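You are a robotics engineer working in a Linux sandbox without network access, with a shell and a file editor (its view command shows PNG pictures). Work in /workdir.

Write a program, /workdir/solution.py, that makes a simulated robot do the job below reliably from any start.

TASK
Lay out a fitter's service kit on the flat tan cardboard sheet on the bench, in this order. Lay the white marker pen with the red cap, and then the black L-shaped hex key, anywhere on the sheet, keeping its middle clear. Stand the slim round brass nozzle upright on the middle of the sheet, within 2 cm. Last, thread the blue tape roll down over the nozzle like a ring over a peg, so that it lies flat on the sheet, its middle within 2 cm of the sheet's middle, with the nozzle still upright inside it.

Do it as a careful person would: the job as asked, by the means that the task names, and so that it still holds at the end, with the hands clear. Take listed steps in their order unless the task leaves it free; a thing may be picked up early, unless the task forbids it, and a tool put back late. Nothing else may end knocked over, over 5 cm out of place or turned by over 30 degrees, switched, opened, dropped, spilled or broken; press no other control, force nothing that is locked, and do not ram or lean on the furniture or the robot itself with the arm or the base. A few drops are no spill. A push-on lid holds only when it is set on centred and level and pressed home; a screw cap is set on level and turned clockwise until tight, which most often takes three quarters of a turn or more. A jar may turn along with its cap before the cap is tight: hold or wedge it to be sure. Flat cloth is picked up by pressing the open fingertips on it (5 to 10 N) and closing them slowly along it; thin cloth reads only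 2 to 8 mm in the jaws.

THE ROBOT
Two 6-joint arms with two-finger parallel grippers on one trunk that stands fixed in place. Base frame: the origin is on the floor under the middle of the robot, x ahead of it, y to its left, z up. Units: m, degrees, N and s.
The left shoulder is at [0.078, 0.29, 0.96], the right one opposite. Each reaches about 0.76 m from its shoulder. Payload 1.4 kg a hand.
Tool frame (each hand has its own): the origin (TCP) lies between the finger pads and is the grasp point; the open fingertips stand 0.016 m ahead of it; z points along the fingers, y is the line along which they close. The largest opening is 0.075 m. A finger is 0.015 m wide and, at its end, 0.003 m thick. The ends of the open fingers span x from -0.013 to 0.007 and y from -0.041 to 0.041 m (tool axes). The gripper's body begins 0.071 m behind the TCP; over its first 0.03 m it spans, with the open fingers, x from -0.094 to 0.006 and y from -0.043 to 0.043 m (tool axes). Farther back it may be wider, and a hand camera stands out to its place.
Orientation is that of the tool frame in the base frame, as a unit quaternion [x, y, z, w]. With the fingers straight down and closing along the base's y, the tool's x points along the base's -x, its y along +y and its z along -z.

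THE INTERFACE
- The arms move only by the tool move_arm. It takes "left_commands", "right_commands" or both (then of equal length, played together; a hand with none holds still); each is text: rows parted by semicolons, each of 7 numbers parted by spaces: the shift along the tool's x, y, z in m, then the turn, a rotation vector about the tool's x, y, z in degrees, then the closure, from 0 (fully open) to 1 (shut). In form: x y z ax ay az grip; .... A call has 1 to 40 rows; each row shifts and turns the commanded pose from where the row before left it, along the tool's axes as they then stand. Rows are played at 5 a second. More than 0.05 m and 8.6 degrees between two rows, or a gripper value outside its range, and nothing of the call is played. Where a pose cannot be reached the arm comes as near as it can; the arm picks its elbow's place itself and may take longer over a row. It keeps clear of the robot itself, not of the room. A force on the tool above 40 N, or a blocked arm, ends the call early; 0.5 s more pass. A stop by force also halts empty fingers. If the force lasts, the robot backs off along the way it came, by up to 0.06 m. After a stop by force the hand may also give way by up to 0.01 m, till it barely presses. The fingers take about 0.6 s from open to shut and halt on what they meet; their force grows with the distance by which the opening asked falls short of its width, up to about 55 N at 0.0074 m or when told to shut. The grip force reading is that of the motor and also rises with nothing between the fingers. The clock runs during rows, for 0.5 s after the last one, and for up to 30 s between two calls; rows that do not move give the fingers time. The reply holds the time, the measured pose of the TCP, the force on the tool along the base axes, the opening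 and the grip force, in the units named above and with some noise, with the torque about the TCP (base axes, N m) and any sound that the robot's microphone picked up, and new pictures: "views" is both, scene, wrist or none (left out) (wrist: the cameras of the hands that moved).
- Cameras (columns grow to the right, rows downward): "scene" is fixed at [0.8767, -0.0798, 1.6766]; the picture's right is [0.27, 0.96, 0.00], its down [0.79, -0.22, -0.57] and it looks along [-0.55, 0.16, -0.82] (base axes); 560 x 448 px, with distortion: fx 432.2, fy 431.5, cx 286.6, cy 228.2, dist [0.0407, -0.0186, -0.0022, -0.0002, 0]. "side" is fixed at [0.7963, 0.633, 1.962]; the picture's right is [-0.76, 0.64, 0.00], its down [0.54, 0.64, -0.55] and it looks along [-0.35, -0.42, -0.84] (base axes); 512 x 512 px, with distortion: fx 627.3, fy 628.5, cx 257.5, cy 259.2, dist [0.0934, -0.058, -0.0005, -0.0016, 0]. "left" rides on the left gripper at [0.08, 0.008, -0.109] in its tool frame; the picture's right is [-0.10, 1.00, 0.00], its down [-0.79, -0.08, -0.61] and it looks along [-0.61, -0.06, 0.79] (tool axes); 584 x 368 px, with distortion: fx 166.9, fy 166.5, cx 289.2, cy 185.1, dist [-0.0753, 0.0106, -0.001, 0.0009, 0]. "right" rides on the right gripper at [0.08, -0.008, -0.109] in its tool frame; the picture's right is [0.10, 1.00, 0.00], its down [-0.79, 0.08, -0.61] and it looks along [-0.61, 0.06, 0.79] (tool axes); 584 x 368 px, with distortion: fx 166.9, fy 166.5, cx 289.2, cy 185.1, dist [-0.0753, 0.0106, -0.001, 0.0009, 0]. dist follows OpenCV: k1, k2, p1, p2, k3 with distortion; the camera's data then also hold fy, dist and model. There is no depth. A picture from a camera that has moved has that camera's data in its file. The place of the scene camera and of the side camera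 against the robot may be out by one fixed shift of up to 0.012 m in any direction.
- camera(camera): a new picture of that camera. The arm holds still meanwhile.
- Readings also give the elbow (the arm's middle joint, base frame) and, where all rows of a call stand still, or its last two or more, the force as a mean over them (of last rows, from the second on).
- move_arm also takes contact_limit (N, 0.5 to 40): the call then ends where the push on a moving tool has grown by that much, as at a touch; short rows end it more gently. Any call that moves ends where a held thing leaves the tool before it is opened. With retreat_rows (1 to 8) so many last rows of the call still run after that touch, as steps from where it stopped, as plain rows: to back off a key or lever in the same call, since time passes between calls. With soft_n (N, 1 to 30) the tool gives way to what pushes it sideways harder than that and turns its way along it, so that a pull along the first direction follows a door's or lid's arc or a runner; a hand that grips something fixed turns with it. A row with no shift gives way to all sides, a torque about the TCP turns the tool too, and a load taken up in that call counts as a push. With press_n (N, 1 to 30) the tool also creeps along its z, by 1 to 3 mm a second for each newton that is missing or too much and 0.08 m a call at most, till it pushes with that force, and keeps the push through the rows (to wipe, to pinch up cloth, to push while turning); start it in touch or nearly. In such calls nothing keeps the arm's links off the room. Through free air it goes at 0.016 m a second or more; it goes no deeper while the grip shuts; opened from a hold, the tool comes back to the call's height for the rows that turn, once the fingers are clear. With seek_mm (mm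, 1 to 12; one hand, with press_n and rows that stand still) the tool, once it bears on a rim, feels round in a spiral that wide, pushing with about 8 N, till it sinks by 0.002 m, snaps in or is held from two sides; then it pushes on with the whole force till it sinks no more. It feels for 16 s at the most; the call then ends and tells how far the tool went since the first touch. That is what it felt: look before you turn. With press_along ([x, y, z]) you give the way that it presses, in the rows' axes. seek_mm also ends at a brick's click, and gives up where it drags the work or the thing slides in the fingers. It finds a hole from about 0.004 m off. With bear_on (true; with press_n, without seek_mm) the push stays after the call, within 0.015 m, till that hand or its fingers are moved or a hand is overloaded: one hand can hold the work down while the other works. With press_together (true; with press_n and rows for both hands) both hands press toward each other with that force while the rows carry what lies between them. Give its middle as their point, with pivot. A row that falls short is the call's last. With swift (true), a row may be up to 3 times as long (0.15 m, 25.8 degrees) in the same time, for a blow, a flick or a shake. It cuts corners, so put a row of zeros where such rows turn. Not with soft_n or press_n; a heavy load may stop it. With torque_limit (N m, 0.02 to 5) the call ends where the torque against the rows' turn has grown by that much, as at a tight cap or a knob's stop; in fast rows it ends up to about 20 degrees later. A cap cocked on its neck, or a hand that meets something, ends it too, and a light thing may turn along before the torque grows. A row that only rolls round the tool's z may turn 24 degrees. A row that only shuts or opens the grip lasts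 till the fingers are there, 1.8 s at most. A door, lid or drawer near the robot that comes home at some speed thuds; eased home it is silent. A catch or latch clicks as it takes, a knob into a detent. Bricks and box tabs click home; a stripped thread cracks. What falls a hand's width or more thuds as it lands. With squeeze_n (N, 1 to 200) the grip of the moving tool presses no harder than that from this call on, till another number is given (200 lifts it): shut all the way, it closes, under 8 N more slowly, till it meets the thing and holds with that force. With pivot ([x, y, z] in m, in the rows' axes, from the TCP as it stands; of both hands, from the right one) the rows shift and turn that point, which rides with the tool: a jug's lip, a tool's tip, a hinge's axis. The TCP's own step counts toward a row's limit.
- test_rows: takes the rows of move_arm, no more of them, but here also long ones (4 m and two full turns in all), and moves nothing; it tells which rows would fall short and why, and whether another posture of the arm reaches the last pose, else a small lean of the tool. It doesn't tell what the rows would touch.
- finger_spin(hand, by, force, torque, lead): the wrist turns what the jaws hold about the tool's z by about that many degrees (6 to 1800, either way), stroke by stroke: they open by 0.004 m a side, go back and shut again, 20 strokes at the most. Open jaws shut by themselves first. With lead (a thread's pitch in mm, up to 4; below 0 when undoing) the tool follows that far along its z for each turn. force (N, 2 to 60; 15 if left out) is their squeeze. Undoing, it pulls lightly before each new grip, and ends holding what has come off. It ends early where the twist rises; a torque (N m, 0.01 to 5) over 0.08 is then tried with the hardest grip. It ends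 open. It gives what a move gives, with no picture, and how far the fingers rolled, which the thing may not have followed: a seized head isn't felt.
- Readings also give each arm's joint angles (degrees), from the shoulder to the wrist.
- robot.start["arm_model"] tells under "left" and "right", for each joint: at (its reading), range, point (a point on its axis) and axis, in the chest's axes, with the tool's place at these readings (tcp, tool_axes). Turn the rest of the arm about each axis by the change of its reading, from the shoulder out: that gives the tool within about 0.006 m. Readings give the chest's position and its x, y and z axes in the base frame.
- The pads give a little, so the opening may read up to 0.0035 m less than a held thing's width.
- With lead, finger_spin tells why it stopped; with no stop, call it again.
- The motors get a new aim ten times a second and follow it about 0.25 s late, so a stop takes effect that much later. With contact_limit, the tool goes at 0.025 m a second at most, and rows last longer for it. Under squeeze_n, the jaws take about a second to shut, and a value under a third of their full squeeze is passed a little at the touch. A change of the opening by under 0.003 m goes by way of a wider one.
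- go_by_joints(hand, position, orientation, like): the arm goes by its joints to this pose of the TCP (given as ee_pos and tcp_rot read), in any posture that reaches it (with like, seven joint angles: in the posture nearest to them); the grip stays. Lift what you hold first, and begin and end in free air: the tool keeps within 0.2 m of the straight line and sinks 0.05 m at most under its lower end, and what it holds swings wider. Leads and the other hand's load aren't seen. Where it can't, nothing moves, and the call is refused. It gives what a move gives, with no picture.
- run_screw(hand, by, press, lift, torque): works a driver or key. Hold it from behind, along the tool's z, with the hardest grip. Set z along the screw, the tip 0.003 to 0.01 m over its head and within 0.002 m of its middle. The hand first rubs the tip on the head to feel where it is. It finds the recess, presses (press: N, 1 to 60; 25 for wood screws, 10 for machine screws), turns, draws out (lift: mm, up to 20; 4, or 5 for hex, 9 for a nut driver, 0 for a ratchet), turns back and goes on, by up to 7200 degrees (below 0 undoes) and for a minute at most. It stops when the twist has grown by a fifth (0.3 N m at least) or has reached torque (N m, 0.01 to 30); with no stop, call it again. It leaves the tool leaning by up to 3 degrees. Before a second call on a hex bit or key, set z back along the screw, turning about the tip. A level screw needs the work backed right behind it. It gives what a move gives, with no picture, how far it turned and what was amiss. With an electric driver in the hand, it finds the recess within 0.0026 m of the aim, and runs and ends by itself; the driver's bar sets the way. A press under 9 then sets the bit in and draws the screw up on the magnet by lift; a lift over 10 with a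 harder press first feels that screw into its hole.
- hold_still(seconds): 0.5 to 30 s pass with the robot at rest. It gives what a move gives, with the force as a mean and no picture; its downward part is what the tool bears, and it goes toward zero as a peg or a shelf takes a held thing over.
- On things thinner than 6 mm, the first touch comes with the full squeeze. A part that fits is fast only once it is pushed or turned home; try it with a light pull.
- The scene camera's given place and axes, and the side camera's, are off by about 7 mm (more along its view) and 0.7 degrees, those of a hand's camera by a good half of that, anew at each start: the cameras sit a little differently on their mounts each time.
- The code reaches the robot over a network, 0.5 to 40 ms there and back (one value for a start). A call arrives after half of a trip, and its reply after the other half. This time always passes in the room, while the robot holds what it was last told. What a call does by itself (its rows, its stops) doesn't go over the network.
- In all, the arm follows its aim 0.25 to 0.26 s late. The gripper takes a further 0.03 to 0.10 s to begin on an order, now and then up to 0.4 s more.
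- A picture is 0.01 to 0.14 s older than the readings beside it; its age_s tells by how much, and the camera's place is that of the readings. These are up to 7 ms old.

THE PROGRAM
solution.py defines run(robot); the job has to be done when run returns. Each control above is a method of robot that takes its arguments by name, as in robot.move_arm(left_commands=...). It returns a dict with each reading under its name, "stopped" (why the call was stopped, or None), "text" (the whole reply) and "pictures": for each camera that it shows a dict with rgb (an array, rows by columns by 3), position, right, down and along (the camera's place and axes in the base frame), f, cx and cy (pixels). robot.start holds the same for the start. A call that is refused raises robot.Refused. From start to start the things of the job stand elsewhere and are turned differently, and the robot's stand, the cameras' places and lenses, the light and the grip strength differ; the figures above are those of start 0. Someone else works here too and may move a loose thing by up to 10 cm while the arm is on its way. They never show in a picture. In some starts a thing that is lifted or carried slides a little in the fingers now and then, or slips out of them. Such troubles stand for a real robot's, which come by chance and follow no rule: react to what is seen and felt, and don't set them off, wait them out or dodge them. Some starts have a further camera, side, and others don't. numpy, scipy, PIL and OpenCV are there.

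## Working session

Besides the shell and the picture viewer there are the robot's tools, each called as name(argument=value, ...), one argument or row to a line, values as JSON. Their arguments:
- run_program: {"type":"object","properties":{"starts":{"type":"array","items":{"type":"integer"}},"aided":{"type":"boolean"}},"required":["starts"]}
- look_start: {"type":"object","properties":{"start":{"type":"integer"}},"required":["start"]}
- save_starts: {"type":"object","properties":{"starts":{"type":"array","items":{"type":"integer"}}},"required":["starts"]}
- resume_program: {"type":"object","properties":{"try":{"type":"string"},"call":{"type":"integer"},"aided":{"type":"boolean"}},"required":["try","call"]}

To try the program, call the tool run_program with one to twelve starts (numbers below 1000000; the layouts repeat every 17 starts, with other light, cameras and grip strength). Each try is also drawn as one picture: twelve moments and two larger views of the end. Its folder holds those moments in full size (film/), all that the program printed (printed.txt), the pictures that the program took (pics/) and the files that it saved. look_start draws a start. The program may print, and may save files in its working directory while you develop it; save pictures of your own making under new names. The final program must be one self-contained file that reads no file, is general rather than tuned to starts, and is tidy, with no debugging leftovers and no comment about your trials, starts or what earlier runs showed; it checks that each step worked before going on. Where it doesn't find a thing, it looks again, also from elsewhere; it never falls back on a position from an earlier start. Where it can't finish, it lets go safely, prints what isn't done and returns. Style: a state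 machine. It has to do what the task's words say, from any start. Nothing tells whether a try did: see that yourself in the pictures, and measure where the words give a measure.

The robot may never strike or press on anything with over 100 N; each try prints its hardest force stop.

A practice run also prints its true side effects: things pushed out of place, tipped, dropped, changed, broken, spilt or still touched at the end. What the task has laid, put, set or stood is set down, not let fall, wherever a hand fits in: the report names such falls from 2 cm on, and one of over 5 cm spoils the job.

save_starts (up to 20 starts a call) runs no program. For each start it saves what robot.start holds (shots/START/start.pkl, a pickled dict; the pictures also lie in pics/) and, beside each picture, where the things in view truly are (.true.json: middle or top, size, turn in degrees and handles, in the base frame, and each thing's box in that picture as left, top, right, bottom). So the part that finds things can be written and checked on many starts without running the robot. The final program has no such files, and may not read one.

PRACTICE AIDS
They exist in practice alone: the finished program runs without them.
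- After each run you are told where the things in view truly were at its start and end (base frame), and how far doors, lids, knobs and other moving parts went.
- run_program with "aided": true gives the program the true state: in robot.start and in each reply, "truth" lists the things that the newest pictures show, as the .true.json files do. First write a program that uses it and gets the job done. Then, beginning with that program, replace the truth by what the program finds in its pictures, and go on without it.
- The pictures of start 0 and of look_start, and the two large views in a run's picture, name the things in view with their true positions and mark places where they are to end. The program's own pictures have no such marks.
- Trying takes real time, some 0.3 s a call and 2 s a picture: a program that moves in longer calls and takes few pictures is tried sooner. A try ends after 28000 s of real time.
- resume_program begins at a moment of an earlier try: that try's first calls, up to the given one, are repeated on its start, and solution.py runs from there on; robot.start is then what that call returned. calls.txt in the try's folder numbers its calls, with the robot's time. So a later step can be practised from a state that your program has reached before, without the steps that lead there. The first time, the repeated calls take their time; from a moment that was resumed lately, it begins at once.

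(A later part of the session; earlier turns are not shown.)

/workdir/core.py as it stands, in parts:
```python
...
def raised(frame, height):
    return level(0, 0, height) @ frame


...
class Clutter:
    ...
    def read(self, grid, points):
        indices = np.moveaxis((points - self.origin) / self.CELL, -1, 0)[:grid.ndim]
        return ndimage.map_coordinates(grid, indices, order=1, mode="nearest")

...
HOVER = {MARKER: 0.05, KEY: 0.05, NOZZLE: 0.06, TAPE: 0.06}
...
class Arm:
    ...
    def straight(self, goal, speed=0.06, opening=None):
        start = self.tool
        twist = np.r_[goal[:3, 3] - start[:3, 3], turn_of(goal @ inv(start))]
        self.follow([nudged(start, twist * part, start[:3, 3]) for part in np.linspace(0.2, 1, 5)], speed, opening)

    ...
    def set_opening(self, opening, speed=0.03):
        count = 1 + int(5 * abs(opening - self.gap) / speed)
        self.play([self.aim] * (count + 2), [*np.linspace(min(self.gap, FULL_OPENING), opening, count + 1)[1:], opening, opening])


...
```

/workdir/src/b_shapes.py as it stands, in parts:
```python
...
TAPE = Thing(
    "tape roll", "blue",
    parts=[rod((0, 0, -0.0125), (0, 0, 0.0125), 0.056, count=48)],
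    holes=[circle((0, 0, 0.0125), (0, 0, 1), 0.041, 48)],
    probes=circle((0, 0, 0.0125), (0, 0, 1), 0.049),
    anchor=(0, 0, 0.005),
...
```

```bash
cd /workdir; cat src/g_arm.py src/h_job.py src/z_dev.py; cat build.sh
```

```text
# ------------------------------------------------------------------ motion

class Arm:
    """Moves one soft arm along true tool poses, allowing for the friction in its joints."""

    FRICTION = radians([0.2, 0.7, 0.45, 0.27, 0.34, 0.28])  # how far each joint trails its command
    ROWS_PER_CALL = 40

    def __init__(self, robot, world, side):
        self.robot, self.world, self.side = robot, world, side
        self.chain = world.chains[side]
        self.opening = FULL_OPENING
        self.bias = np.zeros(6)
        self.start_afresh()

    @property
    def tool(self):
        return self.world.tool(self.side)

    @property
    def gap(self):
        return self.world.gap(self.side)

    def start_afresh(self):
        """Take the arm's present posture for the commanded one, as it is at first and after a stop."""
        self.aim = self.world.angles(self.side)
        self.lead = np.zeros(6)
        self.commanded = self.chain.forward(self.aim)[0]

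    def rows_to(self, posture, opening):
        self.lead = np.clip(self.lead + (posture - self.aim) / radians(0.12), -1, 1)
        self.aim, self.opening = posture, opening
        target = self.chain.forward(posture + self.bias + self.FRICTION * self.lead)[0]
        step = inv(self.commanded) @ target
        count = 1 + int(max(norm(step[:3, 3]) / 0.048, norm(turn_of(step)) / radians(8.3)))
        turn, shift = turn_of(step) / count, step[:3, 3] / count
        self.commanded = target
        return [(*(shift @ pose(turn=turn * done)[:3, :3]), *np.degrees(turn), 1 - opening / FULL_OPENING)
                for done in range(count)]

    def play(self, postures, openings):
        rows = [row for posture, opening in zip(postures, openings) for row in self.rows_to(posture, opening)]
        for first in range(0, len(rows), self.ROWS_PER_CALL):
            text = "; ".join(" ".join(f"{value:.6f}" for value in row) for row in rows[first:first + self.ROWS_PER_CALL])
            try:
                reply = self.robot.move_arm(**{f"{self.side}_commands": text})
            except self.robot.Refused as refusal:
                self.start_afresh()
                raise Trouble(f"a move was refused: {refusal}") from refusal
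            self.world.readings.update(reply)
            if reply["stopped"] or "out of reach" in reply["text"]:
                self.start_afresh()
                raise Trouble(reply["stopped"] or "a pose was out of reach")

    def follow(self, path, speed=0.16, opening=None):
        """Go through the tool poses, easing in and out."""
        path = np.array([self.tool, *path])
        postures, room = self.world.calibration.angles(self.side, path)
        postures[0] = self.aim = self.world.angles(self.side)
        if room[1:].min() < -radians(10):
            raise Trouble("a pose is out of reach")
        turns = norm(turn_of(inv(path[:-1]) @ path[1:]), axis=1)
        times = np.r_[0, np.cumsum(np.maximum(distance(path[:-1], path[1:]) / speed, turns / radians(26)) + 1e-6)]
        phase = np.linspace(0, 1, 3 + int(5 * times[-1]))[1:]
        eased = (phase - 0.6 * np.sin(2 * np.pi * phase) / (2 * np.pi)) * times[-1]
        postures = np.transpose([np.interp(eased, times, joint) for joint in postures.T])
        self.play(postures, [self.opening if opening is None else opening] * len(postures))

    def straight(self, goal, speed=0.06, opening=None):
        start = self.tool
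        twist = np.r_[goal[:3, 3] - start[:3, 3], turn_of(goal @ inv(start))]
        self.follow([nudged(start, twist * part, start[:3, 3]) for part in np.linspace(0.2, 1, 5)], speed, opening)

    def settle(self, goal, within=0.0015):
        """Work off what the tool is short of the goal, in free air."""
        posture = self.world.calibration.angles(self.side, [goal])[0][0]
        for _ in range(4):
            if distance(self.tool, goal) < within and norm(turn_of(inv(goal) @ self.tool)) < radians(1):
                return
            self.aim = self.world.angles(self.side)
            self.bias = np.clip(self.bias + 0.6 * (posture - self.aim), -radians(2.5), radians(2.5))
            self.play([posture] * 2, [self.opening] * 2)
        if distance(self.tool, goal) > 0.012:
            self.bias[:] = 0
            raise Trouble("the hand is held up")

    def touch_down(self, goal):
        """Sink in small steps from just above the goal till the hand is borne, then take the push off."""
        height = self.tool[2, 3] - goal[2, 3]
        while True:
            height -= 0.0025
            posture = self.world.calibration.angles(self.side, [raised(goal, height)])[0][0]
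            self.play([posture] * 2, [self.opening] * 2)
            lag = self.tool[2, 3] - goal[2, 3] - height
            if lag > (0.0045 if height < -0.002 else 0.012):
                break
            if height < -0.025:
                raise Trouble("the hand meets no ground")
        posture = self.world.calibration.angles(self.side, [raised(goal, height + lag - 0.002)])[0][0]
        self.aim = posture
        self.play([posture] * 2, [self.opening] * 2)

    def set_opening(self, opening, speed=0.03):
        count = 1 + int(5 * abs(opening - self.gap) / speed)
        self.play([self.aim] * (count + 2), [*np.linspace(min(self.gap, FULL_OPENING), opening, count + 1)[1:], opening, opening])


# ------------------------------------------------------- the state machine

class State(Enum):
    SURVEY = auto()
    CHOOSE = auto()
    SEARCH = auto()
    PLAN = auto()
    APPROACH = auto()
    GRASP = auto()
    LIFT = auto()
    CARRY = auto()
    SET_DOWN = auto()
    RELEASE = auto()
    RECOVER = auto()
    INSPECT = auto()
    GIVE_UP = auto()
    DONE = auto()


class Job:
    """Each state is a method that does its step, checks it and returns the next state."""

    MOST_PLANS = 12     # for one thing
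    MOST_TROUBLES = 25
    CARRY_HEIGHT = 0.018

    def __init__(self, robot):
        self.robot = robot
        self.world = World(robot.start)
        self.arms = {side: Arm(robot, self.world, side) for side in SIDES}
        self.laid = set()
        self.plans = dict.fromkeys(KIT, 0)
        self.troubles = 0
        self.surveyed = False
        self.holding = False
        self.arm = self.arms["left"]
        self.thing = self.grip = self.goals = self.target = self.destination = None

    def run(self):
        state = State.SURVEY
        while state is not State.DONE:
            try:
                state = getattr(self, state.name.lower())()
            except Trouble as trouble:
                print(f"{state.name}: {trouble}")
                self.troubles += 1
                state = State.RECOVER if self.troubles <= self.MOST_TROUBLES else State.GIVE_UP

    # ---- helpers

    def look(self, *cameras):
        pictures = {}
        for camera in cameras:
            reply = self.robot.camera(camera=camera)
            self.world.readings.update(reply)
            pictures.update(reply["pictures"])
        return self.world.see(pictures)

    def travel(self, arm, goal):
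        """Bring an empty, open hand to the goal, above the things on the bench."""
        near = norm(arm.tool[:2, 3] - goal[:2, 3]) < 0.03
        path = Planner(self.world, arm.side).route(arm.tool, goal, FULL_OPENING, least_height=0 if near else 0.1)
        arm.follow(path, opening=FULL_OPENING)

    def park(self, arm):
        sign = SIDES[arm.side]
        goal = tool_pose((0.27, sign * 0.43, 0.2), 0, radians(5))
        if distance(arm.tool, goal) > 0.04:
            self.travel(arm, goal)

    def use(self, side):
        """Take this arm for the work, with the other one out of its way."""
        for arm in self.arms.values():
            if arm.side != side:
                self.park(arm)
        self.arm = self.arms[side]

    def look_at(self, side, spot, height, heading):
        """The hand camera's view of a spot, if the arm can get it."""
        goal = Planner(self.world, side).viewpoint(spot, height, radians(heading))
        if goal is None:
            return []
        self.use(side)
        self.travel(self.arm, goal)
        return self.look(side)

    def in_place(self, thing):
        frame, sheet = self.world.places.get(thing), self.world.sheet
        if thing not in self.laid or frame is None:
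            return False
        if thing in (MARKER, KEY):
            return room_on_sheet(thing, frame, sheet) > -0.004
        return thing.is_round(thing.rest_of(frame)) and norm(frame[:2, 3] - sheet[:2, 3]) < 0.016

    def check_hold(self):
        if self.arm.gap < max(0.0008, 0.3 * self.grip.width - 0.001):
            raise Trouble(f"the {self.thing.name} is not in the hand")

    def best_transfer(self, goals):
        """The cheaper arm's way to bring the thing to one of the goals: cost, grip, tool pose and side."""
        frame = self.world.places[self.thing]
        frames, costs = goals()
        return min(((*Planner(self.world, side, self.thing).transfer(self.thing, frame, frames, costs), side)
                    for side in SIDES), key=lambda option: option[0])

    def aim_at_goal(self):
        """Choose where the held thing is to rest, and return the tool's pose above there."""
        frames, costs = self.goals()
        if self.thing is TAPE and self.in_place(NOZZLE):
            # The ring goes a little toward the hand, which leaves the inner finger more room.
            to_hand = unit((frames @ inv(self.grip.in_hand) - frames)[:, :2, 3])
            frames[:, :2, 3] += 0.7 * (self.world.places[NOZZLE] - frames)[:, :2, 3] + 0.005 * to_hand
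        tools = frames @ inv(self.grip.in_hand)
        costs = costs + Planner(self.world, self.arm.side, self.thing).access(self.thing, frames, [self.grip])[0]
        costs += 0.5 * abs(heading_of(tools) - heading_of(self.arm.tool))
        if costs.min() >= IMPOSSIBLE:
            raise Trouble(f"the place for the {self.thing.name} is out of reach")
        self.destination, self.target = frames[costs.argmin()], tools[costs.argmin()]
        over_nozzle = self.thing is TAPE and self.in_place(NOZZLE)
        return raised(self.target, 0.062 if over_nozzle else self.CARRY_HEIGHT)

    # ---- states

    def survey(self):
        """Find the sheet, calibrate both arms on it, and find the kit and the clutter."""
        world = self.world
        world.see(self.robot.start["pictures"])
        views = []
        for side in ("right", "left"):
            sign = SIDES[side]
            middle = world.sheet[:2, 3] if world.calibration.sheet_found else WORK_AREA.mean(0)
            for out, height, heading in ((0.05, 0.13, 15), (0.16, 0.14, -65), (0.32, 0.15, -5)):
                views += self.look_at(side, middle + (0, sign * out), height, sign * heading)
        self.park(self.arm)
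        views += self.look(*world.fixed_cameras)
        if not world.calibration.sheet_found:
            raise Trouble("the sheet is not to be seen")
        world.locate(views, KIT)
        world.clutter.carve(views, world.sheet, world.places)
        self.surveyed = True
        return State.CHOOSE

    def choose(self):
        """Take the first thing of the kit that is not in its place."""
        self.thing = next((thing for thing in KIT if not self.in_place(thing)), None)
        return State.INSPECT if self.thing is None else State.PLAN

    def search(self):
        """Look for a lost thing: with the fixed cameras, then with the hands all along the bench."""
        world = self.world
        for arm in self.arms.values():
            self.park(arm)
        if self.thing in world.locate(self.look(*world.fixed_cameras, *SIDES), KIT):
            return State.CHOOSE
        for heading, out, side in product((-10, 40, -60), (0.1, 0.3, 0.5), SIDES):
            spot = world.sheet[:2, 3] + (0, SIDES[side] * out)
            if world.locate(self.look_at(side, spot, 0.15, SIDES[side] * heading), [self.thing]):
                return State.CHOOSE
        print(f"The {self.thing.name} is nowhere to be seen.")
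        return State.GIVE_UP

    def plan(self):
        """Choose the arm and the grip."""
        world, thing = self.world, self.thing
        self.plans[thing] += 1
        if self.plans[thing] > self.MOST_PLANS:
            return State.GIVE_UP
        if thing not in world.places:
            return State.SEARCH
        rest = thing.rest_of(world.places[thing])
        self.goals = lambda: goals_on_sheet(world, thing, rest)
        cost, self.grip, self.target, side = self.best_transfer(self.goals)
        if cost >= IMPOSSIBLE:
            del world.places[thing]
            raise Trouble(f"no arm can move the {thing.name}")
        self.use(side)
        return State.APPROACH

    def approach(self):
        """Hover over the thing and see from close by where it is now."""
        world, thing, arm = self.world, self.thing, self.arm
        planned = self.target @ self.grip.in_hand
        self.travel(arm, raised(self.target, HOVER[thing]))
        if thing not in world.locate(self.look(arm.side, *world.fixed_cameras), KIT):
            del world.places[thing]
            return State.SEARCH
        found = world.places[thing]
        if thing.apart(found, planned) > 0.012:
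            return State.CHOOSE
        if thing.is_round(thing.rest_of(found)):
            found = pose(found[:3, 3] - planned[:3, 3]) @ planned
        self.target = found @ inv(self.grip.in_hand)
        return State.GRASP

    def grasp(self):
        """Go down round the thing and shut the fingers on it."""
        thing, arm, grip = self.thing, self.arm, self.grip
        above = raised(self.target, HOVER[thing] - 0.012)
        arm.straight(above, opening=grip.opening)
        arm.settle(above, 0.0025)
        low = raised(self.target, 0.008 if grip.on_ground else 0)
        arm.straight(low, speed=0.04)
        arm.settle(low, 0.002)
        if grip.on_ground:
            arm.touch_down(self.target)
        self.look(arm.side)
        self.laid.discard(thing)
        arm.set_opening(0)
        self.check_hold()
        if arm.gap > grip.width + 0.007:
            raise Trouble(f"the {thing.name} sits askew in the fingers")
        grip.in_hand = inv(arm.tool) @ self.target @ grip.in_hand
        self.holding = True
        return State.LIFT

    def lift(self):
        self.look(self.arm.side)
        self.arm.straight(raised(self.arm.tool, self.CARRY_HEIGHT + SHEET_TOP), speed=0.04)
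        self.check_hold()
        return State.CARRY

    def carry(self):
        """Bring the thing over its place, low above the bench; again if the place has moved meanwhile."""
        world, thing, arm = self.world, self.thing, self.arm
        for _ in range(4):
            above = self.aim_at_goal()
            load = thing.balls_at(self.grip.in_hand)
            arm.follow(Planner(world, arm.side, thing).route(arm.tool, above, self.grip.width, load), speed=0.12)
            world.locate(self.look(arm.side, *world.fixed_cameras), [other for other in KIT if other is not thing])
            self.check_hold()
            if distance(self.aim_at_goal(), above) < 0.012:
                return State.SET_DOWN
        raise Trouble(f"the place for the {thing.name} does not hold still")

    def set_down(self):
        arm = self.arm
        above = self.aim_at_goal()
        arm.straight(above)
        arm.settle(above, 0.003)
        arm.straight(raised(self.target, 0.007), speed=0.04)
        arm.touch_down(self.target)
        self.check_hold()
        return State.RELEASE

    def release(self):
        """Let go, rise clear and see how the thing lies."""
        world, thing, arm = self.world, self.thing, self.arm
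        self.holding = False
        world.places[thing] = self.destination
        self.laid.add(thing)
        arm.set_opening(arm.gap + (0.013 if thing is TAPE else 0.022), speed=0.015)
        arm.straight(raised(arm.tool, HOVER[thing]), speed=0.04)
        arm.set_opening(FULL_OPENING, speed=0.1)
        if thing not in world.locate(self.look(arm.side, *world.fixed_cameras), KIT):
            del world.places[thing]
        return State.CHOOSE

    def recover(self):
        """After any trouble: go on with what is still held, or else free the hand and look afresh."""
        arm = self.arm
        if not self.surveyed:
            return State.SURVEY
        if self.holding and arm.gap > 0.3 * self.grip.width:
            return State.CARRY
        self.holding = False
        arm.set_opening(min(FULL_OPENING, arm.gap + 0.013))
        arm.straight(raised(arm.tool, max(0, 0.08 - arm.tool[2, 3])))
        self.world.places.pop(self.thing, None)
        return State.CHOOSE

    def inspect(self):
        """With both hands clear, look over the whole kit once more."""
        for arm in self.arms.values():
            self.park(arm)
        self.world.locate(self.look(*self.world.fixed_cameras, *SIDES), KIT)
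        if not all(map(self.in_place, KIT)):
            return State.CHOOSE
        print("The kit is laid out.")
        return State.DONE

    def give_up(self):
        print("Not done:", ", ".join(thing.name for thing in KIT if not self.in_place(thing)))
        return State.DONE


def run(robot):
    Job(robot).run()


# ===== development harness (not part of the final program) =====
import pickle as _pickle, time as _time, traceback as _tb
class _Rec:
    def __init__(s, robot):
        s.r = robot; s.start = robot.start; s.Refused = robot.Refused; s.calls = []; s.state = ''; s.lines = []; s.truth = {}; s.t = 0
    def log(s, *a):
        s.lines.append(' '.join(str(x) for x in a))
    def __getattr__(s, name):
        def f(**kw):
            o = getattr(s.r, name)(**kw)
            k = dict(o)
            if k.get('pictures'):
                k['pictures'] = {n: {**p, 'rgb': cv2.imencode('.png', p['rgb'])[1]} for n, p in o['pictures'].items()}
                for t in o.get('truth', []) or []:
                    if 'size' in t and t['name'] != 'brass fitting': s.truth[t['name'].split()[-1]] = (t['centre'], t['yaw'], t['tilt'], o.get('time_s'))
            s.t = o.get('time_s', s.t)
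            s.calls.append((name, kw, k, s.state)); return o
        return f
def _fr(F):
    return '(%s y%.0f t%.0f)' % (' '.join('%.1f' % v for v in F[:3, 3] * 1000), np.degrees(np.arctan2(F[1, 0], F[0, 0])), np.degrees(np.arccos(np.clip(F[2, 2], -1, 1))))
def _tl(T):
    return '(%s h%.0f t%.0f r%.0f)' % (' '.join('%.1f' % v for v in T[:3, 3] * 1000), np.degrees(heading_of(T)), np.degrees(np.arctan2(-T[2, 0], -T[2, 2])), np.degrees(np.arcsin(T[2, 1])))
_HOOK = None
def run(robot, save=True):
    rec = _Rec(robot); job = Job(rec); rec.job = job
    def wrap(name):
        f = getattr(job, name)
        def g():
            rec.state = name + ':' + (job.thing.name if job.thing else ''); t0 = _time.process_time(); r = None
            try:
                r = f()
                if _HOOK: r = _HOOK(job, name, r) or r
                return r
            except Trouble as e:
                r = 'TROUBLE ' + str(e); raise
            finally:
                w = job.world; th = job.thing; x = ''
                if name in ('survey', 'inspect', 'search'):
                    x = 'sheet' + _fr(w.sheet) + ' '.join(t.name[:3] + _fr(F) for t, F in w.places.items())
                elif name == 'plan' and job.target is not None: x = 'target' + _tl(job.target) + ' open %.3f' % job.grip.opening
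                elif name in ('approach', 'release') and th in w.places: x = 'at' + _fr(w.places[th]) + ' sheet' + _fr(w.sheet)
                elif name in ('grasp', 'set_down', 'carry', 'lift'):
                    x = 'tool' + _tl(job.arm.tool) + ' off%s gap %.1f' % (((job.arm.tool - job.target)[:3, 3] * 1000).round(1), job.arm.gap * 1000) + ' held' + _fr(job.arm.tool @ job.grip.in_hand)
                if name in ('approach', 'release', 'carry', 'lift') and rec.truth:
                    x += ' TRUE ' + str(rec.truth.get({'marker pen': 'pen', 'hex key': 'key', 'brass nozzle': 'nozzle', 'tape roll': 'tape'}[th.name]))
                if name != 'choose':
                    rec.log('#%d %.0fs cpu%.1f' % (len(rec.calls), rec.t, _time.process_time() - t0), name, th.name[:3] if th else '', job.arm.side[0], x, '->', getattr(r, 'name', r))
        setattr(job, name, g)
    for st in State:
        if st is not State.DONE: wrap(st.name.lower())
    try:
        job.run()
    except Exception:
        rec.log(_tb.format_exc()); print(_tb.format_exc()[-600:])
    finally:
        if save:
            open('log.txt', 'w').write('\n'.join(rec.lines) + '\n')
            _pickle.dump((robot.start, rec.calls), open('log.pkl', 'wb'))
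    return rec if not save else None
#!/bin/bash
cd /workdir; cat src/[a-y]_*.py > core.py
if [ "$1" = final ]; then cp core.py solution.py; elif [ "$1" = dev ]; then cat core.py src/z_dev.py > solution.py; fi
```

View /workdir/runs/005_start0/film.png

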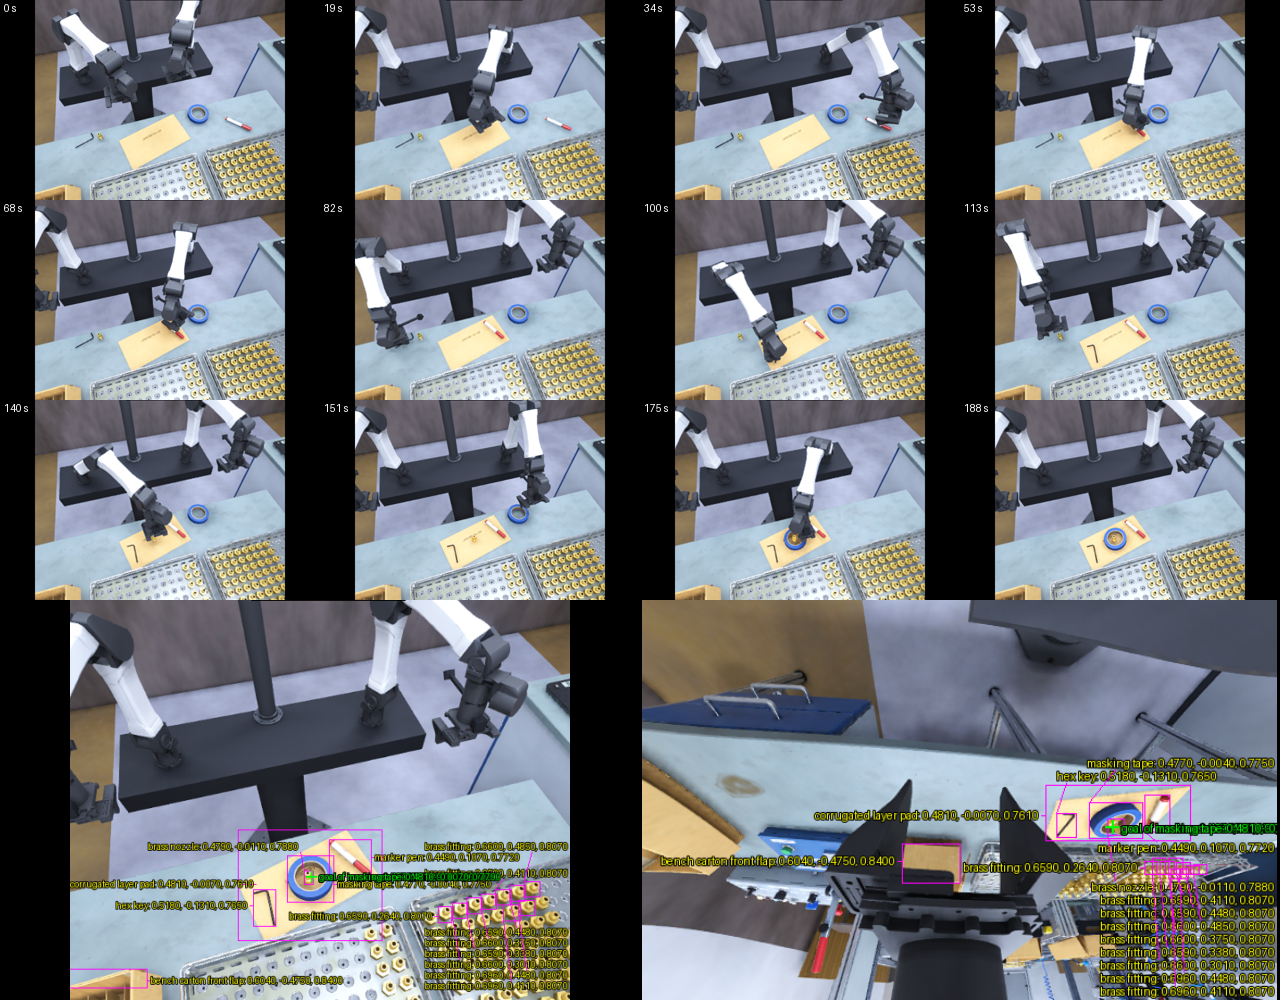

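```bash
cd /workdir; python - <<'E'
import re
p='src/h_job.py'; s=open(p).read()
s=s.replace("arm.set_opening(arm.gap + (0.013 if thing is TAPE else 0.022), speed=0.015)\n        arm.straight(raised(arm.tool, HOVER[thing]), speed=0.04)",
"arm.set_opening(arm.gap + (0.006 if self.grip.on_ground else 0.013 if thing is TAPE else 0.022), speed=0.015)\n        arm.straight(raised(arm.tool, HOVER[thing]), speed=0.04)")
open(p,'w').write(s)
E
./build.sh dev
```

```text
(no output)
```

run_program(
  starts=[1,2,3,4,5,6,7,8],
  aided=true,
)

```text
start 1: the program ran to its end; ended at 184 s after 153 calls; force stops 0; side effects: none; picture: runs/006_start1/film.png
truly, at the start (base frame, m): marker pen middle [0.388, 0.386, 0.769], turned 12.0 degrees; corrugated layer pad middle [0.42, 0.0, 0.761], turned 0.0 degrees; hex key middle [0.46, -0.319, 0.762], turned 19.0 degrees; brass nozzle middle [0.478, -0.229, 0.785], turned -24.0 degrees; masking tape middle [0.367, 0.243, 0.772], turned 82.0 degrees; brass fitting middle [0.609, 0.136, 0.807], turned -139.0 degrees; brass fitting middle [0.61, 0.172, 0.807], turned -26.0 degrees; brass fitting middle [0.61, 0.278, 0.807], turned 157.0 degrees; brass fitting middle [0.647, 0.136, 0.807], turned 159.0 degrees; brass fitting middle [0.646, 0.173, 0.807], turned -150.0 degrees; brass fitting middle [0.609, 0.314, 0.807], turned -80.0 degrees; brass fitting middle [0.646, 0.277, 0.807], turned 28.0 degrees; brass fitting middle [0.61, 0.351, 0.807], turned 157.0 degrees; brass fitting middle [0.683, 0.136, 0.807], turned -142.0 degrees; brass fitting middle [0.683, 0.172, 0.807], turned 160.0 degrees; brass fitting middle [0.646, 0.314, 0.807], turned 85.0 degrees
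truly, at the end (base frame, m): marker pen middle [0.42, 0.109, 0.771], turned 15.0 degrees; corrugated layer pad middle [0.42, 0.003, 0.761], turned 0.0 degrees; hex key middle [0.433, -0.111, 0.765], turned 14.0 degrees; brass nozzle middle [0.418, 0.002, 0.788], turned -6.0 degrees; masking tape middle [0.419, 0.001, 0.775], turned 93.0 degrees; bench carton front flap middle [0.554, -0.425, 0.84], turned to 258.0 degrees (shut 0.0, open 240.0); brass fitting middle [0.61, 0.425, 0.807], turned 164.0 degrees; brass fitting middle [0.609, 0.461, 0.807], turned 40.0 degrees; brass fitting middle [0.609, 0.388, 0.807], turned 160.0 degrees; brass fitting middle [0.609, 0.498, 0.807], turned 161.0 degrees; brass fitting middle [0.61, 0.351, 0.807], turned 157.0 degrees; brass fitting middle [0.61, 0.535, 0.807], turned 90.0 degrees; brass fitting middle [0.609, 0.314, 0.807], turned -80.0 degrees; brass fitting middle [0.61, 0.278, 0.807], turned 157.0 degrees; brass fitting middle [0.647, 0.424, 0.807], turned 20.0 degrees; brass fitting middle [0.646, 0.461, 0.807], turned 42.0 degrees
truly, parts that move: bench carton front flap turns from 0 (shut) to 240 (open) degrees: 258 at the start, 258 to 258 on the way, 258 at the end; bench carton left flap turns from 0 (shut) to 240 (open) degrees: 255 at the start, 255 to 255 on the way, 255 at the end; bench carton right flap turns from 0 (shut) to 240 (open) degrees: 255 at the start, 255 to 255 on the way, 255 at the end
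The kit is laid out.

start 2: the program ran to its end; ended at 189 s after 165 calls; force stops 0; side effects: none; picture: runs/006_start2/film.png
truly, at the start (base frame, m): marker pen middle [0.472, 0.461, 0.769], turned 155.0 degrees; corrugated layer pad middle [0.498, 0.005, 0.761], turned -1.0 degrees; hex key middle [0.434, -0.407, 0.762], turned -152.0 degrees; brass nozzle middle [0.455, -0.232, 0.785], turned -44.0 degrees; masking tape middle [0.449, 0.333, 0.772], turned -179.0 degrees; brass fitting middle [0.71, 0.172, 0.807], turned -26.0 degrees; brass fitting middle [0.709, 0.136, 0.807], turned -139.0 degrees; brass fitting middle [0.71, 0.278, 0.807], turned 157.0 degrees; brass fitting middle [0.709, 0.314, 0.807], turned -80.0 degrees; brass fitting middle [0.71, 0.351, 0.807], turned 157.0 degrees; brass fitting middle [0.746, 0.173, 0.807], turned -150.0 degrees; brass fitting middle [0.747, 0.136, 0.807], turned 159.0 degrees; brass fitting middle [0.746, 0.277, 0.807], turned 28.0 degrees; brass fitting middle [0.709, 0.388, 0.807], turned 160.0 degrees
truly, at the end (base frame, m): marker pen middle [0.499, 0.124, 0.771], turned 164.0 degrees; corrugated layer pad middle [0.499, 0.009, 0.761], turned -2.0 degrees; hex key middle [0.509, -0.114, 0.765], turned 178.0 degrees; brass nozzle middle [0.497, 0.005, 0.788], turned -42.0 degrees; masking tape middle [0.499, 0.009, 0.775], turned -176.0 degrees; bench carton front flap middle [0.654, -0.425, 0.84], turned to 258.0 degrees (shut 0.0, open 240.0)
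truly, parts that move: bench carton front flap turns from 0 (shut) to 240 (open) degrees: 258 at the start, 258 to 258 on the way, 258 at the end; bench carton left flap turns from 0 (shut) to 240 (open) degrees: 255 at the start, 255 to 255 on the way, 255 at the end; bench carton right flap turns from 0 (shut) to 240 (open) degrees: 255 at the start, 255 to 255 on the way, 255 at the end
The kit is laid out.

start 3: the program ran to its end; ended at 176 s after 150 calls; force stops 0; side effects: none; picture: runs/006_start3/film.png
truly, at the start (base frame, m): marker pen middle [0.506, 0.283, 0.769], turned 1.0 degrees; corrugated layer pad middle [0.442, -0.105, 0.761], turned 169.0 degrees; hex key middle [0.439, -0.483, 0.762], turned -151.0 degrees; brass nozzle middle [0.378, -0.303, 0.785], turned 90.0 degrees; masking tape middle [0.485, 0.158, 0.772], turned -87.0 degrees; brass fitting middle [0.659, 0.398, 0.807], turned 161.0 degrees; brass fitting middle [0.66, 0.435, 0.807], turned 90.0 degrees; brass fitting middle [0.659, 0.361, 0.807], turned 40.0 degrees; brass fitting middle [0.66, 0.325, 0.807], turned 164.0 degrees; brass fitting middle [0.659, 0.288, 0.807], turned 160.0 degrees; brass fitting middle [0.696, 0.398, 0.807], turned 156.0 degrees; brass fitting middle [0.696, 0.436, 0.807], turned -33.0 degrees; brass fitting middle [0.66, 0.251, 0.807], turned 157.0 degrees; brass fitting middle [0.696, 0.361, 0.807], turned 42.0 degrees; brass fitting middle [0.697, 0.324, 0.807], turned 20.0 degrees
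truly, at the end (base frame, m): marker pen middle [0.464, 0.011, 0.772], turned 4.0 degrees; corrugated layer pad middle [0.443, -0.102, 0.761], turned 169.0 degrees; hex key middle [0.408, -0.219, 0.765], turned 168.0 degrees; brass nozzle middle [0.442, -0.101, 0.788], turned 86.0 degrees; masking tape middle [0.436, -0.1, 0.775], turned -85.0 degrees; bench carton front flap middle [0.604, -0.525, 0.84], turned to 258.0 degrees (shut 0.0, open 240.0); brass fitting middle [0.66, 0.435, 0.807], turned 90.0 degrees; brass fitting middle [0.659, 0.398, 0.807], turned 161.0 degrees; brass fitting middle [0.659, 0.361, 0.807], turned 40.0 degrees; brass fitting middle [0.66, 0.325, 0.807], turned 164.0 degrees; brass fitting middle [0.659, 0.288, 0.807], turned 160.0 degrees
truly, parts that move: bench carton front flap turns from 0 (shut) to 240 (open) degrees: 258 at the start, 258 to 258 on the way, 258 at the end; bench carton left flap turns from 0 (shut) to 240 (open) degrees: 255 at the start, 255 to 255 on the way, 255 at the end; bench carton right flap turns from 0 (shut) to 240 (open) degrees: 255 at the start, 255 to 255 on the way, 255 at the end
The kit is laid out.

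start 4: the program ran to its end; ended at 194 s after 175 calls; force stops 0; side effects: none; picture: runs/006_start4/film.png
truly, at the start (base frame, m): marker pen middle [0.482, 0.318, 0.769], turned -131.0 degrees; corrugated layer pad middle [0.524, -0.104, 0.761], turned 174.0 degrees; hex key middle [0.594, -0.447, 0.762], turned 43.0 degrees; brass nozzle middle [0.544, -0.301, 0.785], turned -71.0 degrees; masking tape middle [0.511, 0.168, 0.772], turned -168.0 degrees
truly, at the end (base frame, m): marker pen middle [0.532, 0.011, 0.772], turned -171.0 degrees; corrugated layer pad middle [0.524, -0.104, 0.761], turned 174.0 degrees; hex key middle [0.528, -0.219, 0.765], turned 9.0 degrees; brass nozzle middle [0.524, -0.105, 0.788], turned -71.0 degrees; masking tape middle [0.517, -0.094, 0.775], turned 171.0 degrees; bench carton front flap middle [0.654, -0.525, 0.84], turned to 258.0 degrees (shut 0.0, open 240.0)
truly, parts that move: bench carton front flap turns from 0 (shut) to 240 (open) degrees: 258 at the start, 258 to 258 on the way, 258 at the end; bench carton left flap turns from 0 (shut) to 240 (open) degrees: 255 at the start, 255 to 255 on the way, 255 at the end; bench carton right flap turns from 0 (shut) to 240 (open) degrees: 255 at the start, 255 to 255 on the way, 255 at the end; leak tester clamp turns from 0 (shut) to 100 (open) degrees: 100 at the start, 100 to 100 on the way, 100 at the end
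CARRY: the place for the tape roll does not hold still
The kit is laid out.

start 5: the program ran to its end; ended at 255 s after 259 calls; force stops 0; side effects: none; picture: runs/006_start5/film.png
truly, at the start (base frame, m): marker pen middle [0.376, 0.429, 0.769], turned -82.0 degrees; corrugated layer pad middle [0.422, -0.039, 0.761], turned 5.0 degrees; hex key middle [0.361, -0.371, 0.762], turned -58.0 degrees; brass nozzle middle [0.353, -0.234, 0.785], turned -61.0 degrees; masking tape middle [0.351, 0.217, 0.772], turned 84.0 degrees; brass fitting middle [0.609, 0.448, 0.807], turned 161.0 degrees; brass fitting middle [0.61, 0.485, 0.807], turned 90.0 degrees; brass fitting middle [0.609, 0.411, 0.807], turned 40.0 degrees; brass fitting middle [0.61, 0.375, 0.807], turned 164.0 degrees; brass fitting middle [0.609, 0.338, 0.807], turned 160.0 degrees; brass fitting middle [0.61, 0.301, 0.807], turned 157.0 degrees; brass fitting middle [0.646, 0.448, 0.807], turned 156.0 degrees; brass fitting middle [0.646, 0.486, 0.807], turned -33.0 degrees; brass fitting middle [0.646, 0.411, 0.807], turned 42.0 degrees; brass fitting middle [0.609, 0.086, 0.807], turned -139.0 degrees; brass fitting middle [0.647, 0.374, 0.807], turned 20.0 degrees
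truly, at the end (base frame, m): marker pen middle [0.406, 0.079, 0.771], turned -160.0 degrees; corrugated layer pad middle [0.423, -0.037, 0.761], turned 5.0 degrees; hex key middle [0.426, -0.137, 0.765], turned -25.0 degrees; brass nozzle middle [0.42, -0.038, 0.788], turned -61.0 degrees; masking tape middle [0.416, -0.031, 0.775], turned 77.0 degrees; bench carton front flap middle [0.554, -0.475, 0.84], turned to 258.0 degrees (shut 0.0, open 240.0); brass fitting middle [0.609, 0.448, 0.807], turned 161.0 degrees; brass fitting middle [0.609, 0.411, 0.807], turned 40.0 degrees; brass fitting middle [0.61, 0.485, 0.807], turned 90.0 degrees; brass fitting middle [0.61, 0.375, 0.807], turned 164.0 degrees; brass fitting middle [0.609, 0.338, 0.807], turned 160.0 degrees; brass fitting middle [0.61, 0.301, 0.807], turned 157.0 degrees; brass fitting middle [0.646, 0.448, 0.807], turned 156.0 degrees; brass fitting middle [0.646, 0.411, 0.807], turned 42.0 degrees; brass fitting middle [0.609, 0.264, 0.807], turned -80.0 degrees; brass fitting middle [0.646, 0.486, 0.807], turned -33.0 degrees
truly, parts that move: bench carton front flap turns from 0 (shut) to 240 (open) degrees: 258 at the start, 258 to 258 on the way, 258 at the end; bench carton left flap turns from 0 (shut) to 240 (open) degrees: 255 at the start, 255 to 255 on the way, 255 at the end; bench carton right flap turns from 0 (shut) to 240 (open) degrees: 255 at the start, 255 to 255 on the way, 255 at the end
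CARRY: the place for the tape roll does not hold still
CARRY: the place for the tape roll does not hold still
CARRY: the place for the tape roll does not hold still
CARRY: the place for the tape roll does not hold still
CARRY: the place for the tape roll does not hold still
CARRY: the place for the tape roll does not hold still
The kit is laid out.

start 6: the program ran to its end; ended at 210 s after 172 calls; force stops 0; side effects: none; picture: runs/006_start6/film.png
truly, at the start (base frame, m): marker pen middle [0.577, 0.276, 0.769], turned -100.0 degrees; corrugated layer pad middle [0.447, -0.096, 0.761], turned -174.0 degrees; hex key middle [0.433, -0.326, 0.762], turned 135.0 degrees; brass nozzle middle [0.527, -0.403, 0.785], turned -161.0 degrees; masking tape middle [0.451, 0.173, 0.772], turned -78.0 degrees; bench carton front flap middle [0.604, -0.525, 0.84], turned to 258.0 degrees (shut 0.0, open 240.0); brass fitting middle [0.66, 0.435, 0.807], turned 90.0 degrees; brass fitting middle [0.659, 0.398, 0.807], turned 161.0 degrees; brass fitting middle [0.659, 0.361, 0.807], turned 40.0 degrees; brass fitting middle [0.659, 0.036, 0.807], turned -139.0 degrees; brass fitting middle [0.66, 0.325, 0.807], turned 164.0 degrees; brass fitting middle [0.659, 0.288, 0.807], turned 160.0 degrees; brass fitting middle [0.696, 0.436, 0.807], turned -33.0 degrees; brass fitting middle [0.696, 0.398, 0.807], turned 156.0 degrees; brass fitting middle [0.66, 0.072, 0.807], turned -26.0 degrees; brass fitting middle [0.696, 0.361, 0.807], turned 42.0 degrees
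truly, at the end (base frame, m): marker pen middle [0.436, 0.019, 0.773], turned -9.0 degrees; corrugated layer pad middle [0.449, -0.098, 0.761], turned -174.0 degrees; hex key middle [0.467, -0.216, 0.765], turned 171.0 degrees; brass nozzle middle [0.449, -0.098, 0.788], turned -158.0 degrees; masking tape middle [0.439, -0.092, 0.775], turned -74.0 degrees; bench carton front flap middle [0.604, -0.525, 0.84], turned to 258.0 degrees (shut 0.0, open 240.0); brass fitting middle [0.66, 0.435, 0.807], turned 90.0 degrees; brass fitting middle [0.659, 0.398, 0.807], turned 161.0 degrees; brass fitting middle [0.659, 0.361, 0.807], turned 40.0 degrees; brass fitting middle [0.66, 0.325, 0.807], turned 164.0 degrees; brass fitting middle [0.659, 0.288, 0.807], turned 160.0 degrees; brass fitting middle [0.696, 0.436, 0.807], turned -33.0 degrees
truly, parts that move: bench carton front flap turns from 0 (shut) to 240 (open) degrees: 258 at the start, 258 to 258 on the way, 258 at the end; bench carton left flap turns from 0 (shut) to 240 (open) degrees: 255 at the start, 255 to 255 on the way, 255 at the end; bench carton right flap turns from 0 (shut) to 240 (open) degrees: 255 at the start, 255 to 255 on the way, 255 at the end
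GRASP: the hand is held up
The kit is laid out.

start 7: the program ran to its end; ended at 191 s after 156 calls; force stops 0; side effects: none; picture: runs/006_start7/film.png
truly, at the start (base frame, m): marker pen middle [0.524, 0.36, 0.769], turned -120.0 degrees; corrugated layer pad middle [0.47, 0.0, 0.761], turned 0.0 degrees; hex key middle [0.378, -0.298, 0.762], turned -113.0 degrees; brass nozzle middle [0.592, -0.317, 0.785], turned 0.0 degrees; masking tape middle [0.403, 0.25, 0.772], turned 173.0 degrees; bench carton front flap middle [0.604, -0.425, 0.84], turned to 258.0 degrees (shut 0.0, open 240.0); brass fitting middle [0.659, 0.136, 0.807], turned -139.0 degrees; brass fitting middle [0.66, 0.172, 0.807], turned -26.0 degrees; brass fitting middle [0.66, 0.278, 0.807], turned 157.0 degrees; brass fitting middle [0.697, 0.136, 0.807], turned 159.0 degrees; brass fitting middle [0.696, 0.173, 0.807], turned -150.0 degrees
truly, at the end (base frame, m): marker pen middle [0.466, 0.128, 0.771], turned -165.0 degrees; corrugated layer pad middle [0.468, 0.011, 0.761], turned 0.0 degrees; hex key middle [0.478, -0.113, 0.765], turned 179.0 degrees; brass nozzle middle [0.472, 0.011, 0.788], turned -3.0 degrees; masking tape middle [0.461, 0.015, 0.775], turned 173.0 degrees; bench carton front flap middle [0.61, -0.422, 0.84], turned to 260.5 degrees (shut 0.0, open 240.0); brass fitting middle [0.66, 0.425, 0.807], turned 164.0 degrees; brass fitting middle [0.659, 0.461, 0.807], turned 40.0 degrees; brass fitting middle [0.659, 0.388, 0.807], turned 160.0 degrees; brass fitting middle [0.659, 0.498, 0.807], turned 161.0 degrees; brass fitting middle [0.66, 0.351, 0.807], turned 157.0 degrees; brass fitting middle [0.66, 0.535, 0.807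], turned 90.0 degrees; brass fitting middle [0.659, 0.314, 0.807], turned -80.0 degrees; brass fitting middle [0.66, 0.278, 0.807], turned 157.0 degrees
truly, parts that move: bench carton front flap turns from 0 (shut) to 240 (open) degrees: 258 at the start, 258 to 260.5 on the way, 260.5 at the end; bench carton left flap turns from 0 (shut) to 240 (open) degrees: 255 at the start, 255 to 255 on the way, 255 at the end; bench carton right flap turns from 0 (shut) to 240 (open) degrees: 255 at the start, 255 to 255 on the way, 255 at the end
The kit is laid out.

start 8: the program ran to its end; ended at 212 s after 190 calls; force stops 0; side effects: none; picture: runs/006_start8/film.png
truly, at the start (base frame, m): marker pen middle [0.362, 0.406, 0.769], turned -51.0 degrees; corrugated layer pad middle [0.42, 0.0, 0.761], turned 0.0 degrees; hex key middle [0.374, -0.312, 0.762], turned -124.0 degrees; brass nozzle middle [0.336, -0.193, 0.785], turned -125.0 degrees; masking tape middle [0.418, 0.242, 0.772], turned 88.0 degrees; brass fitting middle [0.609, 0.461, 0.807], turned 40.0 degrees; brass fitting middle [0.609, 0.498, 0.807], turned 161.0 degrees; brass fitting middle [0.61, 0.425, 0.807], turned 164.0 degrees; brass fitting middle [0.609, 0.136, 0.807], turned -139.0 degrees; brass fitting middle [0.61, 0.535, 0.807], turned 90.0 degrees; brass fitting middle [0.609, 0.388, 0.807], turned 160.0 degrees; brass fitting middle [0.61, 0.351, 0.807], turned 157.0 degrees; brass fitting middle [0.61, 0.172, 0.807], turned -26.0 degrees; brass fitting middle [0.609, 0.314, 0.807], turned -80.0 degrees; brass fitting middle [0.647, 0.136, 0.807], turned 159.0 degrees; brass fitting middle [0.646, 0.461, 0.807], turned 42.0 degrees
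truly, at the end (base frame, m): marker pen middle [0.418, 0.104, 0.771], turned -15.0 degrees; corrugated layer pad middle [0.422, 0.002, 0.761], turned 0.0 degrees; hex key middle [0.432, -0.119, 0.765], turned -180.0 degrees; brass nozzle middle [0.421, 0.002, 0.788], turned -129.0 degrees; masking tape middle [0.416, -0.006, 0.775], turned 88.0 degrees; bench carton front flap middle [0.554, -0.425, 0.84], turned to 258.0 degrees (shut 0.0, open 240.0); brass fitting middle [0.61, 0.425, 0.807], turned 164.0 degrees; brass fitting middle [0.609, 0.461, 0.807], turned 40.0 degrees; brass fitting middle [0.609, 0.388, 0.807], turned 160.0 degrees; brass fitting middle [0.609, 0.498, 0.807], turned 161.0 degrees; brass fitting middle [0.61, 0.351, 0.807], turned 157.0 degrees; brass fitting middle [0.61, 0.535, 0.807], turned 90.0 degrees; brass fitting middle [0.609, 0.314, 0.807], turned -80.0 degrees; brass fitting middle [0.61, 0.278, 0.807], turned 157.0 degrees; brass fitting middle [0.647, 0.424, 0.807], turned 20.0 degrees; brass fitting middle [0.646, 0.461, 0.807], turned 42.0 degrees
truly, parts that move: bench carton front flap turns from 0 (shut) to 240 (open) degrees: 258 at the start, 258 to 258 on the way, 258 at the end; bench carton left flap turns from 0 (shut) to 240 (open) degrees: 255 at the start, 255 to 255 on the way, 255 at the end; bench carton right flap turns from 0 (shut) to 240 (open) degrees: 255 at the start, 255 to 255 on the way, 255 at the end
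CARRY: the place for the tape roll does not hold still
CARRY: the place for the tape roll does not hold still
The kit is laid out.
```

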